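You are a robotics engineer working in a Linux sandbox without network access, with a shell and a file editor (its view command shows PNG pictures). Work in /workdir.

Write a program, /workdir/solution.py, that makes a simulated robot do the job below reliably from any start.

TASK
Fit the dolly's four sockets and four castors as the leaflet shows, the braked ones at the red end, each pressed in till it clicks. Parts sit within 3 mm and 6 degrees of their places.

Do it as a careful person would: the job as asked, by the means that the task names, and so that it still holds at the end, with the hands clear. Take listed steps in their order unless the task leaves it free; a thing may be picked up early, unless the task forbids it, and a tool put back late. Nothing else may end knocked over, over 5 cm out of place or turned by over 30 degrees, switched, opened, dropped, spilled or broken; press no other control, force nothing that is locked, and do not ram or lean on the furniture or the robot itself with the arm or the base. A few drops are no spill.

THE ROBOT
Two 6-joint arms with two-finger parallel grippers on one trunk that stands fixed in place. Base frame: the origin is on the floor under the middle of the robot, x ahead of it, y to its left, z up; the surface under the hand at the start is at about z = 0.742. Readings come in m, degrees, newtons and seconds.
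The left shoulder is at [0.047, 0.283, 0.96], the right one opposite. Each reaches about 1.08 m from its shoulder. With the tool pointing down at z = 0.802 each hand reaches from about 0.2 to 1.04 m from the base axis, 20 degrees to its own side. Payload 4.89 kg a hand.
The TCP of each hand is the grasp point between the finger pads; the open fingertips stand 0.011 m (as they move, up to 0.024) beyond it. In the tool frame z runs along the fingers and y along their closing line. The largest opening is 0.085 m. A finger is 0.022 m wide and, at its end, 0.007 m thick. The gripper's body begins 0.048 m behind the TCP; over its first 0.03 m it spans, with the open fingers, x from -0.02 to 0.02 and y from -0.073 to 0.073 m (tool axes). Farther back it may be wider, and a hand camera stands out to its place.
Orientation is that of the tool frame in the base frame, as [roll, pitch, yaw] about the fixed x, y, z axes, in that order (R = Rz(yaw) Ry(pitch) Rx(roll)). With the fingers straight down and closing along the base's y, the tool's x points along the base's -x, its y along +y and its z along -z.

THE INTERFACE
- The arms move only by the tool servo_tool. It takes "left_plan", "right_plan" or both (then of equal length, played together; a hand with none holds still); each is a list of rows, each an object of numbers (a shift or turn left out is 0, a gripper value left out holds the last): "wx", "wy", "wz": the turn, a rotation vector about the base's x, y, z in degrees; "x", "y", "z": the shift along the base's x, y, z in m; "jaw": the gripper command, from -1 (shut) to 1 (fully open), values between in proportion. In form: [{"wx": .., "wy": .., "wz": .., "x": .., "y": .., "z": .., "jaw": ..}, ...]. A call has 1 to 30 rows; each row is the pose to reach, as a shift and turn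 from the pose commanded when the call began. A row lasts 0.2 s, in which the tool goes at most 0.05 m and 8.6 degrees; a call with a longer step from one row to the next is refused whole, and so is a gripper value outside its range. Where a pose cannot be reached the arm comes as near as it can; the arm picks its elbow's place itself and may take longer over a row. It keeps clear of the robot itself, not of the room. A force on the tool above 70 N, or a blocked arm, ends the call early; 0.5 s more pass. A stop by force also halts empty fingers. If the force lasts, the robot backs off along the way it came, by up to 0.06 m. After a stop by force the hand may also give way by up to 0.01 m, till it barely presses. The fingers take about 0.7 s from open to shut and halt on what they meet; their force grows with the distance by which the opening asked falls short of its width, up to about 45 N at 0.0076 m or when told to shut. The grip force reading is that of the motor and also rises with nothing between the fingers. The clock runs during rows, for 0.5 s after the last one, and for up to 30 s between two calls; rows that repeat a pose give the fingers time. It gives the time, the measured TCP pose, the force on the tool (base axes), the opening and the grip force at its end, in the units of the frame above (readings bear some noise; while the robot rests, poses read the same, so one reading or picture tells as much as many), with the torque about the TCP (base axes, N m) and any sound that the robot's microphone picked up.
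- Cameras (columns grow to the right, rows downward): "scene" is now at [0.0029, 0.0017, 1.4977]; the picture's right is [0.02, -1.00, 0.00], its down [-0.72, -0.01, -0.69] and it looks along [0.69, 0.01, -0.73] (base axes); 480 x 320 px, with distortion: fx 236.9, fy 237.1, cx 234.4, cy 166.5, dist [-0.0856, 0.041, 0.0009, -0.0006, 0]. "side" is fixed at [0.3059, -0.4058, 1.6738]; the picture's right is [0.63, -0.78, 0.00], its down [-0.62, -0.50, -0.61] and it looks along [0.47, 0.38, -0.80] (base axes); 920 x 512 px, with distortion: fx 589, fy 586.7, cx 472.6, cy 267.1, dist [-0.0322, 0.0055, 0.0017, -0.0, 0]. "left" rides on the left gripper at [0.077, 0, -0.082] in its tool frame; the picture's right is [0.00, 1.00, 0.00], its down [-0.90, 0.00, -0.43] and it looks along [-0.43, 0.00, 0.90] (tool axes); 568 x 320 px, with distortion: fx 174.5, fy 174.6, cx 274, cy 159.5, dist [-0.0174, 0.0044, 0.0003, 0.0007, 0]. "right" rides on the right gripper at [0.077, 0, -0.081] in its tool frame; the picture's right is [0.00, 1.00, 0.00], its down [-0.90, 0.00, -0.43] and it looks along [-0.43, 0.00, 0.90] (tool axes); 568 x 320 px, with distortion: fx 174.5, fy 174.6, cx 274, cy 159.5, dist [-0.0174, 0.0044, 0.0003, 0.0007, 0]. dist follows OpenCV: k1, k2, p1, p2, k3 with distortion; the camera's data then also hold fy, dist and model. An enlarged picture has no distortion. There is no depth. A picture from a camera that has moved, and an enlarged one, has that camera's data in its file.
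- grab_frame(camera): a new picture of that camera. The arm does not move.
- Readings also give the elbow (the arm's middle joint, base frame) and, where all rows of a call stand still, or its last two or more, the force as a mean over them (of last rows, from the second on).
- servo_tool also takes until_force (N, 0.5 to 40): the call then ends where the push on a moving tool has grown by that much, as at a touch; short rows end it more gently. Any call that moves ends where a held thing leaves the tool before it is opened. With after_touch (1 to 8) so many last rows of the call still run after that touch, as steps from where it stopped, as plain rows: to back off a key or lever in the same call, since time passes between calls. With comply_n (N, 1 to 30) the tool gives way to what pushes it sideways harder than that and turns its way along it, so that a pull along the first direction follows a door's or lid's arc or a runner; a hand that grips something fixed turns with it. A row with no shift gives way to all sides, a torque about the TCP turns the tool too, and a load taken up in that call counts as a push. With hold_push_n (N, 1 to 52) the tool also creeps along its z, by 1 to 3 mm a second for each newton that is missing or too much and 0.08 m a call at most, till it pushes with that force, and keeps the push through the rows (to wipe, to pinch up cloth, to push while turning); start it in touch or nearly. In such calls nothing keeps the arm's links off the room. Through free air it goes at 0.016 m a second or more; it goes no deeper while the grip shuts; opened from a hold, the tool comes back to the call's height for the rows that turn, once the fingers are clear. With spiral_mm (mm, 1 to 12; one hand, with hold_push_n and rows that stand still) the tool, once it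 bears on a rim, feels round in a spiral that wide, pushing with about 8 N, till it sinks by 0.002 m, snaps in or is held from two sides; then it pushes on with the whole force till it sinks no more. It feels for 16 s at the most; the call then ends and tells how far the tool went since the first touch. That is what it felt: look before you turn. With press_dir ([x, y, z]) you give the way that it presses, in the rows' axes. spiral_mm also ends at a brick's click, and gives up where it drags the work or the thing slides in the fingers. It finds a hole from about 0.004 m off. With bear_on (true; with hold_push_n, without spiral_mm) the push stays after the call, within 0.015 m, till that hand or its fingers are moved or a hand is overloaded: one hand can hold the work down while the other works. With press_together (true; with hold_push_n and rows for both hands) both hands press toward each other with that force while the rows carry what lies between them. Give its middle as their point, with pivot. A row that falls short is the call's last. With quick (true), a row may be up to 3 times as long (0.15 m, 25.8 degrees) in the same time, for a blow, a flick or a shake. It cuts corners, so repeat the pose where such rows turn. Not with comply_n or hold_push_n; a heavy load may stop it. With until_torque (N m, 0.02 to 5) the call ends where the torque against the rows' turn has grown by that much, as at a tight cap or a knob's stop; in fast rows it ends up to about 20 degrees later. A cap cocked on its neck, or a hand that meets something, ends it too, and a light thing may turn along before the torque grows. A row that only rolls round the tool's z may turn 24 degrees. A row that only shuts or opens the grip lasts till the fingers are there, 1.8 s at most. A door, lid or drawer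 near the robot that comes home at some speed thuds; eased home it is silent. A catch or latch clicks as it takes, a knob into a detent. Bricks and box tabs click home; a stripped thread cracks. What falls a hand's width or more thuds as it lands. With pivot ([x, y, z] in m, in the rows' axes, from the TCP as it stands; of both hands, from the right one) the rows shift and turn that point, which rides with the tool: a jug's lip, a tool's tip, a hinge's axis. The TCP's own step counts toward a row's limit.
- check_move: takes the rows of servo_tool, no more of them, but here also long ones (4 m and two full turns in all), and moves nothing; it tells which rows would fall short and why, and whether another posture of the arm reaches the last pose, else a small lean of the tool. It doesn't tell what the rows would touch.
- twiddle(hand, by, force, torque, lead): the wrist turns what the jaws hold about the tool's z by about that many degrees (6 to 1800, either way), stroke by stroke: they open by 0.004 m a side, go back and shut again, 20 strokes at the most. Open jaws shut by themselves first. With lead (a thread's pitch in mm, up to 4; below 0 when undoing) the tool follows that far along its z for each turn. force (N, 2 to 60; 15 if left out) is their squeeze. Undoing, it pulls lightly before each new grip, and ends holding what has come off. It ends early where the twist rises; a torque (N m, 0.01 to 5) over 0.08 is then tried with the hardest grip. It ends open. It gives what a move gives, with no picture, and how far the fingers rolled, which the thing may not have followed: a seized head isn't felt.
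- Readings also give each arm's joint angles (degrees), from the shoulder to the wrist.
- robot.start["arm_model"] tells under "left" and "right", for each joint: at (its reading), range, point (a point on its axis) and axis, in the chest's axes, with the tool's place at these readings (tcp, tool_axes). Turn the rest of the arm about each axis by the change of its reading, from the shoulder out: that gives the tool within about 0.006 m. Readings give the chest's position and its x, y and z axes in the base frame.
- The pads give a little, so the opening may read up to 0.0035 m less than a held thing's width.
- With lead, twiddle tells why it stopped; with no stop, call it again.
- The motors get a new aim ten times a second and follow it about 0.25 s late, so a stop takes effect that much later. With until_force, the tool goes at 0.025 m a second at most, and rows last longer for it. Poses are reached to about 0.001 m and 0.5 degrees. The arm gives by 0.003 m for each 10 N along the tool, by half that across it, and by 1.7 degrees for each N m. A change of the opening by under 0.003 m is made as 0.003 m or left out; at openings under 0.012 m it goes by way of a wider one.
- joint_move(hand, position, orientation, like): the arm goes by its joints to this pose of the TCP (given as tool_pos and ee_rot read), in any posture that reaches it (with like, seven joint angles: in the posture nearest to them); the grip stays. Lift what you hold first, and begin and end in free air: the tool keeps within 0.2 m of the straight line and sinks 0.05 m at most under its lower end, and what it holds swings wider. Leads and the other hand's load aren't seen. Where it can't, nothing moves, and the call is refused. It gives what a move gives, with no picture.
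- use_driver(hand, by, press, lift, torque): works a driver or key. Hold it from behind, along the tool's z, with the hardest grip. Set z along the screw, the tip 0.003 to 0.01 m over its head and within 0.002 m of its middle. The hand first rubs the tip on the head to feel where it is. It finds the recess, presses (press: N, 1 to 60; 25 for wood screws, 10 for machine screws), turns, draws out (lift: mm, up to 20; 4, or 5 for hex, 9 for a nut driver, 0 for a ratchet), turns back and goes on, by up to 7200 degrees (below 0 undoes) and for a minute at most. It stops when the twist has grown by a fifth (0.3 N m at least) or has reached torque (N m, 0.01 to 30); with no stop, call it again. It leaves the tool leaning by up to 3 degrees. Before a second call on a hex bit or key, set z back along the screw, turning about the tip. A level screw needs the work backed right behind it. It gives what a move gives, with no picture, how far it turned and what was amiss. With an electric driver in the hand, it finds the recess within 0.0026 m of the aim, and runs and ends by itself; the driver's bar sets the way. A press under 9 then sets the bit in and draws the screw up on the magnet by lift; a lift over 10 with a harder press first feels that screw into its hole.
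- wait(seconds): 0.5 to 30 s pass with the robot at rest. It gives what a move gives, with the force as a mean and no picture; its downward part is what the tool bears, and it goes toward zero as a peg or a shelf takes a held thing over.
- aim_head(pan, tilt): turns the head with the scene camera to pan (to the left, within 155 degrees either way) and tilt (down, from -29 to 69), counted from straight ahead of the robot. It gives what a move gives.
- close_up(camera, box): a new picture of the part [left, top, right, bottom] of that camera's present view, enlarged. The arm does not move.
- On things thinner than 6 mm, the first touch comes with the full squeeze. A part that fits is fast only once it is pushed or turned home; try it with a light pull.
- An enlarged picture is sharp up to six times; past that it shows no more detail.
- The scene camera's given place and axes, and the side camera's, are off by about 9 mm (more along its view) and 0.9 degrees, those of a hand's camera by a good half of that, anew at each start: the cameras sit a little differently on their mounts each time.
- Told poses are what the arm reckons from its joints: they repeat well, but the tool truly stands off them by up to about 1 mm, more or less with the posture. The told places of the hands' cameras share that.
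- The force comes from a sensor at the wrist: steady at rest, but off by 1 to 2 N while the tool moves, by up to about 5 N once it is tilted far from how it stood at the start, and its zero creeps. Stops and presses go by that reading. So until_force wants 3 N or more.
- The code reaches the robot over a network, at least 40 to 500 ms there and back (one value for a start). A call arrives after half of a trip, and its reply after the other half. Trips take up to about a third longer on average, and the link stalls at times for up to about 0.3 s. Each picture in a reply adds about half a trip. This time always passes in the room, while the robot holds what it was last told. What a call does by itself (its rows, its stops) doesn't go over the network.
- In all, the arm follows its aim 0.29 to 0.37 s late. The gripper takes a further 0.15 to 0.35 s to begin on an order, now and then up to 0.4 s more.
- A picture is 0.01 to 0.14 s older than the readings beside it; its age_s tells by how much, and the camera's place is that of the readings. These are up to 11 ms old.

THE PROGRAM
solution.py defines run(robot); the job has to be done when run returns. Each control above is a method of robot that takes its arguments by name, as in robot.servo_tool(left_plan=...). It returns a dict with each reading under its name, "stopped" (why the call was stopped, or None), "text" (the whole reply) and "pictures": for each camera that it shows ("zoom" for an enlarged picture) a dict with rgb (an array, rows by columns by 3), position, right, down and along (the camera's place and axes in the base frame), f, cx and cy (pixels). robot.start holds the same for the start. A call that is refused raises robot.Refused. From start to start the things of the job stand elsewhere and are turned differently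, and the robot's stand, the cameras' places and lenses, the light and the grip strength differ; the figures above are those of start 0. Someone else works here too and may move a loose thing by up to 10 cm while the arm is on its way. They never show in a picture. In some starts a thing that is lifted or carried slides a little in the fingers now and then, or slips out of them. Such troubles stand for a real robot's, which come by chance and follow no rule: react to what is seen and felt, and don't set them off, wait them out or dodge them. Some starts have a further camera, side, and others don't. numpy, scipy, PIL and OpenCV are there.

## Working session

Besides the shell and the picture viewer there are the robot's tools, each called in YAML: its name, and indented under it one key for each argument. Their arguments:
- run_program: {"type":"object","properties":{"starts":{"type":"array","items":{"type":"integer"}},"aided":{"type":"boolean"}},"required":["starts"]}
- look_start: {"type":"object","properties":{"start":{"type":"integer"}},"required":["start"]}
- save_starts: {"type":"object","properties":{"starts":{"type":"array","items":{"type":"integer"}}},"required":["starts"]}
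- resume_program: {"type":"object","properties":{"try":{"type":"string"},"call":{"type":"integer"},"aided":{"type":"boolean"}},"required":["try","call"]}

Start 0 reads:
t: 0.0
left_tool_pos: [0.5698, 0.2389, 1.0534]
left_ee_rot: [-180.0, 0.0, 180.0]
left_contact_force: [0.0, 0.0, 0.0]
left_ft_torque: [0.0, 0.0, 0.0]
left_grip_width: 0.0851
left_grasp_force: 0.1
left_joint angles: [5.2, 5.6, 0.0, 97.3, 102.9, 90.0, 5.2]
left_elbow: [0.101, 0.409, 1.3829]
right_tool_pos: [0.5815, -0.2801, 1.0377]
right_ee_rot: [180.0, 0.0, -180.0]
right_contact_force: [0.0, 0.0, 0.0]
right_ft_torque: [0.0, 0.0, 0.0]
right_grip_width: 0.0851
right_grasp_force: 0.0
right_joint angles: [0.6, 6.1, 0.0, 99.2, 105.2, 90.0, 0.7]
right_elbow: [0.1051, -0.4131, 1.3829]
chest position: [-0.0, 0.0, 0.96]
chest axes: [[1.0, -0.0002, 0.0], [0.0002, 1.0, 0.0], [0.0, 0.0, 1.0]]
head pan, tilt: [1.1, 46.5]
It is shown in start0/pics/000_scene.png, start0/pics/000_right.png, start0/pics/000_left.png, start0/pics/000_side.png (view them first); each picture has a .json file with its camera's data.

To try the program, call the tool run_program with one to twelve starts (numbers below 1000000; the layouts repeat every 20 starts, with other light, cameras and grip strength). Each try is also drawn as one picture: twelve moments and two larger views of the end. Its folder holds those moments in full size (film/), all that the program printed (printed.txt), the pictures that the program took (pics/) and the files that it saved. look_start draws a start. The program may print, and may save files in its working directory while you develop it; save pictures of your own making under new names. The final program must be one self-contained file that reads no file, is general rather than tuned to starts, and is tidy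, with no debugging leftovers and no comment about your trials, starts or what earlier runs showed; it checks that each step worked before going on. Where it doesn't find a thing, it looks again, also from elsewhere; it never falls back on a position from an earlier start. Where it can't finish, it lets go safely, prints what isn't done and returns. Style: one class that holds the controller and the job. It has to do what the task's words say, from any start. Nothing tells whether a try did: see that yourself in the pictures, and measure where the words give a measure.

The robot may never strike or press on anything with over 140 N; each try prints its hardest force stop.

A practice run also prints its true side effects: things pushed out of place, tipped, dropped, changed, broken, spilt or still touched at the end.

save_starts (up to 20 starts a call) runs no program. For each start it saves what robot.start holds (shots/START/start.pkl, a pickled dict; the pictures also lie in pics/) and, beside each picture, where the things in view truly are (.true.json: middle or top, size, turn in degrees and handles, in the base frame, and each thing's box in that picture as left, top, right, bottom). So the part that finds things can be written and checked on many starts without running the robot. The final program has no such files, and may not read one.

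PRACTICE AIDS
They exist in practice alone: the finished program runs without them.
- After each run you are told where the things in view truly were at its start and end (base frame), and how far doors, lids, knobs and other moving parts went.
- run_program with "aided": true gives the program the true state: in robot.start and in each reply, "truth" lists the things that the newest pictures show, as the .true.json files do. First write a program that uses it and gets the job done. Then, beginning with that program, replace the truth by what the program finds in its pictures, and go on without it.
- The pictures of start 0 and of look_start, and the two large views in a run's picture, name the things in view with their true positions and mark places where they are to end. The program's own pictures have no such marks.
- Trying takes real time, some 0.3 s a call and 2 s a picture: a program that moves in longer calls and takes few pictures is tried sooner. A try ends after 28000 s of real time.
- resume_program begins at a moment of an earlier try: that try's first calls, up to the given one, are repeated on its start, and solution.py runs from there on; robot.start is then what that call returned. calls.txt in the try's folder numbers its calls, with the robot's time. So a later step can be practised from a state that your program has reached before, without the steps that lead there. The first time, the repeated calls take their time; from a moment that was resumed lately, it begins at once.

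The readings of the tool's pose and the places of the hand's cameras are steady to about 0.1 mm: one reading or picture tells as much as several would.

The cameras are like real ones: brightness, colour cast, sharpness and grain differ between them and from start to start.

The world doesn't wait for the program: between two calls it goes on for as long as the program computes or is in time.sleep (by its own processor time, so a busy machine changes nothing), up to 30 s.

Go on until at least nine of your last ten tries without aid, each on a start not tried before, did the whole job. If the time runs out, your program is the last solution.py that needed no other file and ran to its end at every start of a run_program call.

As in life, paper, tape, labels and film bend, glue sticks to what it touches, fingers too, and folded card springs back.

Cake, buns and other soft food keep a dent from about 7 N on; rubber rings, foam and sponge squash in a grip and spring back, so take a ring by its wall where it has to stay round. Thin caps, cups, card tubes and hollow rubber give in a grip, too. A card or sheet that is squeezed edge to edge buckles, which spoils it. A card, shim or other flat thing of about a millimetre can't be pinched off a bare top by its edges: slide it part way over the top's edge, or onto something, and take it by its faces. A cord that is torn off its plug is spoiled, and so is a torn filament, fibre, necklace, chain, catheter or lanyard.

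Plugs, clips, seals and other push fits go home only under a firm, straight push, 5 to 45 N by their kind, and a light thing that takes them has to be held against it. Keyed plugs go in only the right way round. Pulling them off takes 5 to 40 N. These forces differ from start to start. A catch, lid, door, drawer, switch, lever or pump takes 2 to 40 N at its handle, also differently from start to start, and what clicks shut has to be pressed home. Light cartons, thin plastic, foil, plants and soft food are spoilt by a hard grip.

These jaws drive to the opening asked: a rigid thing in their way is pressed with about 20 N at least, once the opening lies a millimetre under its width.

```bash
cd /workdir; ls -laR . | head -50; cat start0/pics/*.json | head -150; nproc; free -g; python3 -c "import cv2, scipy, numpy; print(cv2.__version__, scipy.__version__, numpy.__version__)"; python3 --version
```

```text
.:
total 16
drwxr-xr-x  4 agent agent 4096 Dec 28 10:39 .
drwxr-xr-x 22 root  root  4096 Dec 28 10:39 ..
drwxr-xr-x  2 agent agent 4096 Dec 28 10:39 pics
drwxr-xr-x  3 agent agent 4096 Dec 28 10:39 start0

./pics:
total 8
drwxr-xr-x 2 agent agent 4096 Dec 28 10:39 .
drwxr-xr-x 4 agent agent 4096 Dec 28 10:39 ..

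./start0:
total 12
drwxr-xr-x 3 agent agent 4096 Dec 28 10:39 .
drwxr-xr-x 4 agent agent 4096 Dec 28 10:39 ..
drwxr-xr-x 2 agent agent 4096 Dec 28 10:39 pics

./start0/pics:
total 1392
drwxr-xr-x 2 agent agent   4096 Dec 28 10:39 .
drwxr-xr-x 3 agent agent   4096 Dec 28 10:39 ..
-rw-r--r-- 1 agent agent    273 Jan  1  1970 000_left.json
-rw-r--r-- 1 agent agent 271243 Jan  1  1970 000_left.png
-rw-r--r-- 1 agent agent    271 Jan  1  1970 000_right.json
-rw-r--r-- 1 agent agent 243354 Jan  1  1970 000_right.png
-rw-r--r-- 1 agent agent    275 Jan  1  1970 000_scene.json
-rw-r--r-- 1 agent agent 232916 Jan  1  1970 000_scene.png
-rw-r--r-- 1 agent agent    273 Jan  1  1970 000_side.json
-rw-r--r-- 1 agent agent 644828 Jan  1  1970 000_side.png
{"position": [0.4933, 0.2396, 1.1343], "right": [-0.0018, 1.0, -0.0014], "down": [0.9023, 0.0022, 0.431], "along": [0.431, -0.0005, -0.9023], "f": 174.5, "cx": 274.0, "cy": 159.5, "fy": 174.6, "dist": [-0.0174, 0.0044, 0.0003, 0.0007, 0], "model": "radial", "age_s": 0.033}{"position": [0.5049, -0.2795, 1.1192], "right": [-0.0002, 1.0, 0.0], "down": [0.9022, 0.0001, 0.4312], "along": [0.4312, 0.0001, -0.9022], "f": 174.5, "cx": 274.0, "cy": 159.5, "fy": 174.6, "dist": [-0.0174, 0.0044, 0.0003, 0.0007, 0], "model": "radial", "age_s": 0.039}{"position": [0.0029, 0.0017, 1.4977], "right": [0.0189, -0.9998, 0.0], "down": [-0.7249, -0.0137, -0.6887], "along": [0.6886, 0.013, -0.7251], "f": 236.9, "cx": 234.4, "cy": 166.5, "fy": 237.1, "dist": [-0.0856, 0.041, 0.0009, -0.0006, 0], "model": "radial", "age_s": 0.025}{"position": [0.3059, -0.4058, 1.6738], "right": [0.6255, -0.7802, 0.0], "down": [-0.6207, -0.4976, -0.606], "along": [0.4728, 0.379, -0.7955], "f": 589.0, "cx": 472.6, "cy": 267.1, "fy": 586.7, "dist": [-0.0322, 0.0055, 0.0017, -0.0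, 0], "model": "radial", "age_s": 0.053}2
               total        used        free      shared  buff/cache   available
Mem:               3           0           3           0           0           3
Swap:              0           0           0
4.12.0 1.16.1 2.3.5
Python 3.13.15
```

View /workdir/start0/pics/000_scene.png

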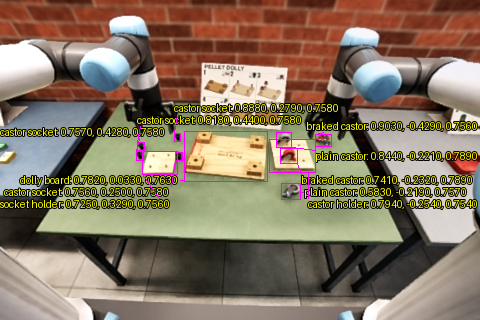

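View /workdir/start0/pics/000_side.png

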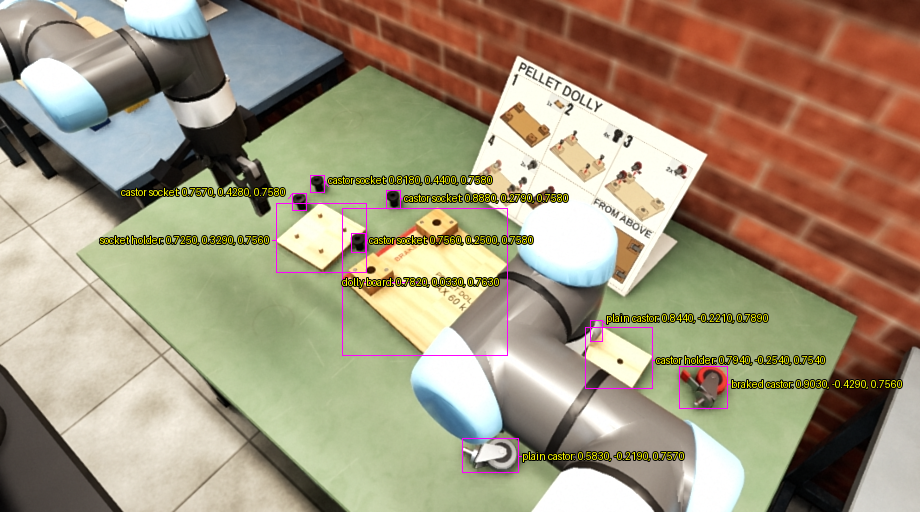

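View /workdir/start0/pics/000_left.png

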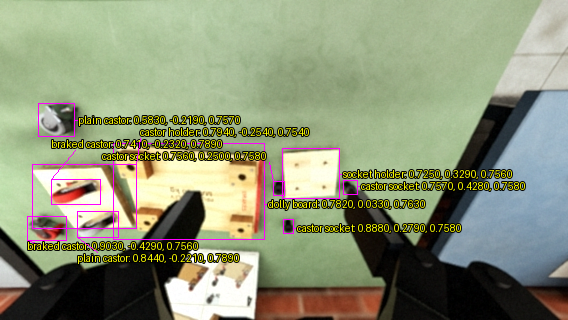

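View /workdir/start0/pics/000_right.png

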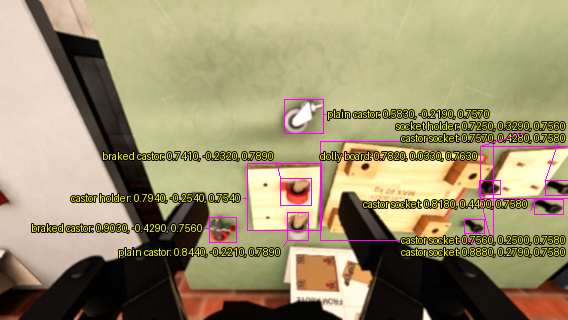

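save_starts:
  starts: [0,1,2,3,4,5,6,7,8,9,10,11,12,13,14,15,16,17,18,19]

```text
shots/0: start.pkl, pics/000_scene.true.json, pics/000_right.true.json, pics/000_left.true.json, pics/000_side.true.json
shots/1: start.pkl, pics/000_scene.true.json, pics/000_right.true.json, pics/000_left.true.json, pics/000_side.true.json
shots/2: start.pkl, pics/000_scene.true.json, pics/000_right.true.json, pics/000_left.true.json, pics/000_side.true.json
shots/3: start.pkl, pics/000_scene.true.json, pics/000_right.true.json, pics/000_left.true.json, pics/000_side.true.json
shots/4: start.pkl, pics/000_scene.true.json, pics/000_right.true.json, pics/000_left.true.json, pics/000_side.true.json
shots/5: start.pkl, pics/000_scene.true.json, pics/000_right.true.json, pics/000_left.true.json, pics/000_side.true.json
shots/6: start.pkl, pics/000_scene.true.json, pics/000_right.true.json, pics/000_left.true.json, pics/000_side.true.json
shots/7: start.pkl, pics/000_scene.true.json, pics/000_right.true.json, pics/000_left.true.json, pics/000_side.true.json
shots/8: start.pkl, pics/000_scene.true.json, pics/000_right.true.json, pics/000_left.true.json, pics/000_side.true.json
shots/9: start.pkl, pics/000_scene.true.json, pics/000_right.true.json, pics/000_left.true.json, pics/000_side.true.json
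shots/10: start.pkl, pics/000_scene.true.json, pics/000_right.true.json, pics/000_left.true.json, pics/000_side.true.json
shots/11: start.pkl, pics/000_scene.true.json, pics/000_right.true.json, pics/000_left.true.json, pics/000_side.true.json
shots/12: start.pkl, pics/000_scene.true.json, pics/000_right.true.json, pics/000_left.true.json, pics/000_side.true.json
shots/13: start.pkl, pics/000_scene.true.json, pics/000_right.true.json, pics/000_left.true.json, pics/000_side.true.json
shots/14: start.pkl, pics/000_scene.true.json, pics/000_right.true.json, pics/000_left.true.json, pics/000_side.true.json
shots/15: start.pkl, pics/000_scene.true.json, pics/000_right.true.json, pics/000_left.true.json, pics/000_side.true.json
shots/16: start.pkl, pics/000_scene.true.json, pics/000_right.true.json, pics/000_left.true.json, pics/000_side.true.json
shots/17: start.pkl, pics/000_scene.true.json, pics/000_right.true.json, pics/000_left.true.json, pics/000_side.true.json
shots/18: start.pkl, pics/000_scene.true.json, pics/000_right.true.json, pics/000_left.true.json, pics/000_side.true.json
shots/19: start.pkl, pics/000_scene.true.json, pics/000_right.true.json, pics/000_left.true.json, pics/000_side.true.json
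```

```bash
cd /workdir; ls shots/0 shots/0/pics; cat shots/0/pics/000_scene.true.json; python3 -c "
import pickle
s=pickle.load(open('shots/0/start.pkl','rb'))
for k,v in s.items():
    if k=='pictures':
        for c,p in v.items(): print(c,{a:(b if a!='rgb' else b.shape) for a,b in p.items()})
    else: print(k,':',v)
"
```

```text
shots/0:
pics
start.pkl

shots/0/pics:
000_left.json
000_left.png
000_left.true.json
000_right.json
000_right.png
000_right.true.json
000_scene.json
000_scene.png
000_scene.true.json
000_side.json
000_side.png
000_side.true.json
{"time_s": 0.0, "things": [{"name": "dolly board", "centre": [0.782, 0.033, 0.763], "size": [0.34, 0.25, 0.042], "yaw": -96.0, "tilt": 0, "foot_top_z": [0.742, 0.784], "box": [184, 131, 267, 181]}, {"name": "castor socket", "centre": [0.757, 0.428, 0.758], "size": [0.028, 0.028, 0.032], "yaw": -34.0, "tilt": 0, "foot_top_z": [0.742, 0.774], "box": [136, 151, 143, 160]}, {"name": "castor socket", "centre": [0.818, 0.44, 0.758], "size": [0.028, 0.028, 0.032], "yaw": 110.0, "tilt": 0, "foot_top_z": [0.742, 0.774], "box": [137, 142, 144, 150]}, {"name": "castor socket", "centre": [0.756, 0.25, 0.758], "size": [0.028, 0.028, 0.032], "yaw": 127.0, "tilt": 0, "foot_top_z": [0.742, 0.774], "box": [175, 152, 182, 160]}, {"name": "castor socket", "centre": [0.888, 0.279, 0.758], "size": [0.028, 0.028, 0.032], "yaw": -102.0, "tilt": 0, "foot_top_z": [0.742, 0.774], "box": [174, 133, 180, 141]}, {"name": "braked castor", "centre": [0.741, -0.232, 0.789], "size": [0.072, 0.032, 0.082], "yaw": -88.0, "tilt": 3, "foot_top_z": [0.746, 0.832], "box": [280, 148, 297, 163]}, {"name": "braked castor", "centre": [0.903, -0.429, 0.756], "size": [0.072, 0.032, 0.082], "yaw": 72.0, "tilt": 90, "foot_top_z": [0.738, 0.775], "box": [315, 134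, 331, 146]}, {"name": "plain castor", "centre": [0.844, -0.221, 0.789], "size": [0.058, 0.032, 0.082], "yaw": -88.0, "tilt": 0, "foot_top_z": [0.748, 0.83], "box": [276, 132, 291, 147]}, {"name": "plain castor", "centre": [0.583, -0.219, 0.757], "size": [0.058, 0.032, 0.082], "yaw": 15.0, "tilt": 92, "foot_top_z": [0.739, 0.775], "box": [281, 183, 300, 199]}, {"name": "socket holder", "centre": [0.725, 0.329, 0.756], "size": [0.13, 0.13, 0.028], "yaw": -86.0, "tilt": 0, "foot_top_z": [0.742, 0.77], "box": [142, 151, 177, 174]}, {"name": "castor holder", "centre": [0.794, -0.254, 0.754], "size": [0.17, 0.19, 0.024], "yaw": -88.0, "tilt": 0, "foot_top_z": [0.742, 0.766], "box": [269, 139, 315, 172]}]}stopped : None
text : t: 0.0
left_tool_pos: [0.5698, 0.2389, 1.0534]
left_ee_rot: [-180.0, 0.0, 180.0]
left_contact_force: [0.0, 0.0, 0.0]
left_ft_torque: [0.0, 0.0, 0.0]
left_grip_width: 0.0851
left_grasp_force: 0.1
left_joint angles: [5.2, 5.6, 0.0, 97.3, 102.9, 90.0, 5.2]
left_elbow: [0.101, 0.409, 1.3829]
right_tool_pos: [0.5815, -0.2801, 1.0377]
right_ee_rot: [180.0, 0.0, -180.0]
right_contact_force: [0.0, 0.0, 0.0]
right_ft_torque: [0.0, 0.0, 0.0]
right_grip_width: 0.0851
right_grasp_force: 0.0
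right_joint angles: [0.6, 6.1, 0.0, 99.2, 105.2, 90.0, 0.7]
right_elbow: [0.1051, -0.4131, 1.3829]
chest position: [-0.0, 0.0, 0.96]
chest axes: [[1.0, -0.0002, 0.0], [0.0002, 1.0, 0.0], [0.0, 0.0, 1.0]]
head pan, tilt: [1.1, 46.5]
t : 0.0
left_tool_pos : [0.5698, 0.2389, 1.0534]
left_ee_rot : [-180.0, 0.0, 180.0]
left_contact_force : [0.0, 0.0, 0.0]
left_ft_torque : [0.0, 0.0, 0.0]
left_grip_width : 0.0851
left_grasp_force : 0.1
left_joint angles : [5.2, 5.6, 0.0, 97.3, 102.9, 90.0, 5.2]
left_elbow : [0.101, 0.409, 1.3829]
right_tool_pos : [0.5815, -0.2801, 1.0377]
right_ee_rot : [180.0, 0.0, -180.0]
right_contact_force : [0.0, 0.0, 0.0]
right_ft_torque : [0.0, 0.0, 0.0]
right_grip_width : 0.0851
right_grasp_force : 0.0
right_joint angles : [0.6, 6.1, 0.0, 99.2, 105.2, 90.0, 0.7]
right_elbow : [0.1051, -0.4131, 1.3829]
chest position : [-0.0, 0.0, 0.96]
chest axes : [[1.0, -0.0002, 0.0], [0.0002, 1.0, 0.0], [0.0, 0.0, 1.0]]
head pan, tilt : [1.1, 46.5]
scene {'position': array([0.0029, 0.0017, 1.4977]), 'right': array([ 0.0189, -0.9998,  0.    ]), 'down': array([-0.7249, -0.0137, -0.6887]), 'along': array([ 0.6886,  0.013 , -0.7251]), 'f': 236.9, 'cx': 234.4, 'cy': 166.5, 'fy': 237.1, 'dist': array([-0.0856,  0.041 ,  0.0009, -0.0006,  0.    ]), 'model': 'radial', 'age_s': 0.025, 'rgb': (320, 480, 3)}
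right {'position': array([ 0.5049, -0.2795,  1.1192]), 'right': array([-2.e-04,  1.e+00,  0.e+00]), 'down': array([9.022e-01, 1.000e-04, 4.312e-01]), 'along': array([ 4.312e-01,  1.000e-04, -9.022e-01]), 'f': 174.5, 'cx': 274.0, 'cy': 159.5, 'fy': 174.6, 'dist': array([-0.0174,  0.0044,  0.0003,  0.0007,  0.    ]), 'model': 'radial', 'age_s': 0.039, 'rgb': (320, 568, 3)}
left {'position': array([0.4933, 0.2396, 1.1343]), 'right': array([-0.0018,  1.    , -0.0014]), 'down': array([0.9023, 0.0022, 0.431 ]), 'along': array([ 4.310e-01, -5.000e-04, -9.023e-01]), 'f': 174.5, 'cx': 274.0, 'cy': 159.5, 'fy': 174.6, 'dist': array([-0.0174,  0.0044,  0.0003,  0.0007,  0.    ]), 'model': 'radial', 'age_s': 0.033, 'rgb': (320, 568, 3)}
side {'position': array([ 0.3059, -0.4058,  1.6738]), 'right': array([ 0.6255, -0.7802,  0.    ]), 'down': array([-0.6207, -0.4976, -0.606 ]), 'along': array([ 0.4728,  0.379 , -0.7955]), 'f': 589.0, 'cx': 472.6, 'cy': 267.1, 'fy': 586.7, 'dist': array([-0.0322,  0.0055,  0.0017, -0.    ,  0.    ]), 'model': 'radial', 'age_s': 0.053, 'rgb': (512, 920, 3)}
arm_model : {'left': {'at': [5.19, 5.64, 0.0, 97.25, 102.9, 89.96, 5.24], 'range': [[-170.0, 170.0], [-95.0, 112.0], [0.0, 0.0], [2.0, 164.0], [-66.0, 273.0], [-170.0, 170.0], [-175.0, 175.0]], 'point': [[0.06, 0.42, 0.0], [0.0475, 0.2826, 0.0], [0.0475, 0.2826, 0.0], [0.101, 0.4093, 0.4229], [0.4815, 0.3747, 0.3355], [0.47, 0.2482, 0.3355], [0.5696, 0.2391, 0.2355]], 'axis': [[0.0, 0.0, -1.0], [0.0904, 0.9959, 0.0], [0.0, 0.0, 0.0], [0.0904, 0.9959, 0.0], [-0.0904, -0.9959, 0.0], [0.9959, -0.0904, 0.0001], [0.0, 0.0007, 1.0]], 'slides': [False, False, False, False, False, False, False], 'tcp': [0.5696, 0.239, 0.0934], 'tool_axes': [[-1.0, -0.001, 0.0], [-0.001, 1.0, -0.0007], [0.0, -0.0007, -1.0]]},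 'right': {'at': [0.64, 6.07, 0.0, 99.17, 105.25, 89.96, 0.67], 'range': [[-170.0, 170.0], [-95.0, 112.0], [0.0, 0.0], [2.0, 164.0], [-66.0, 273.0], [-170.0, 170.0], [-175.0, 175.0]], 'point': [[0.06, -0.42, 0.0], [0.0585, -0.282, 0.0], [0.0585, -0.282, 0.0], [0.1048, -0.4125, 0.4226], [0.483, -0.4083, 0.3196], [0.4816, -0.2813, 0.3196], [0.5816, -0.2801, 0.2196]], 'axis': [[0.0, 0.0, 1.0], [-0.0112, 0.9999, 0.0], [0.0, 0.0, 0.0], [-0.0112, 0.9999, 0.0], [0.0112, -0.9999, 0.0], [-0.9999, -0.0112, -0.0001], [0.0001, 0.0008, -1.0]], 'slides': [False, False, False, False, False, False, False], 'tcp': [0.5816, -0.28, 0.0775], 'tool_axes': [[-1.0, 0.0006, -0.0001], [0.0006, 1.0, 0.0008], [0.0001, 0.0008, -1.0]]}}
```

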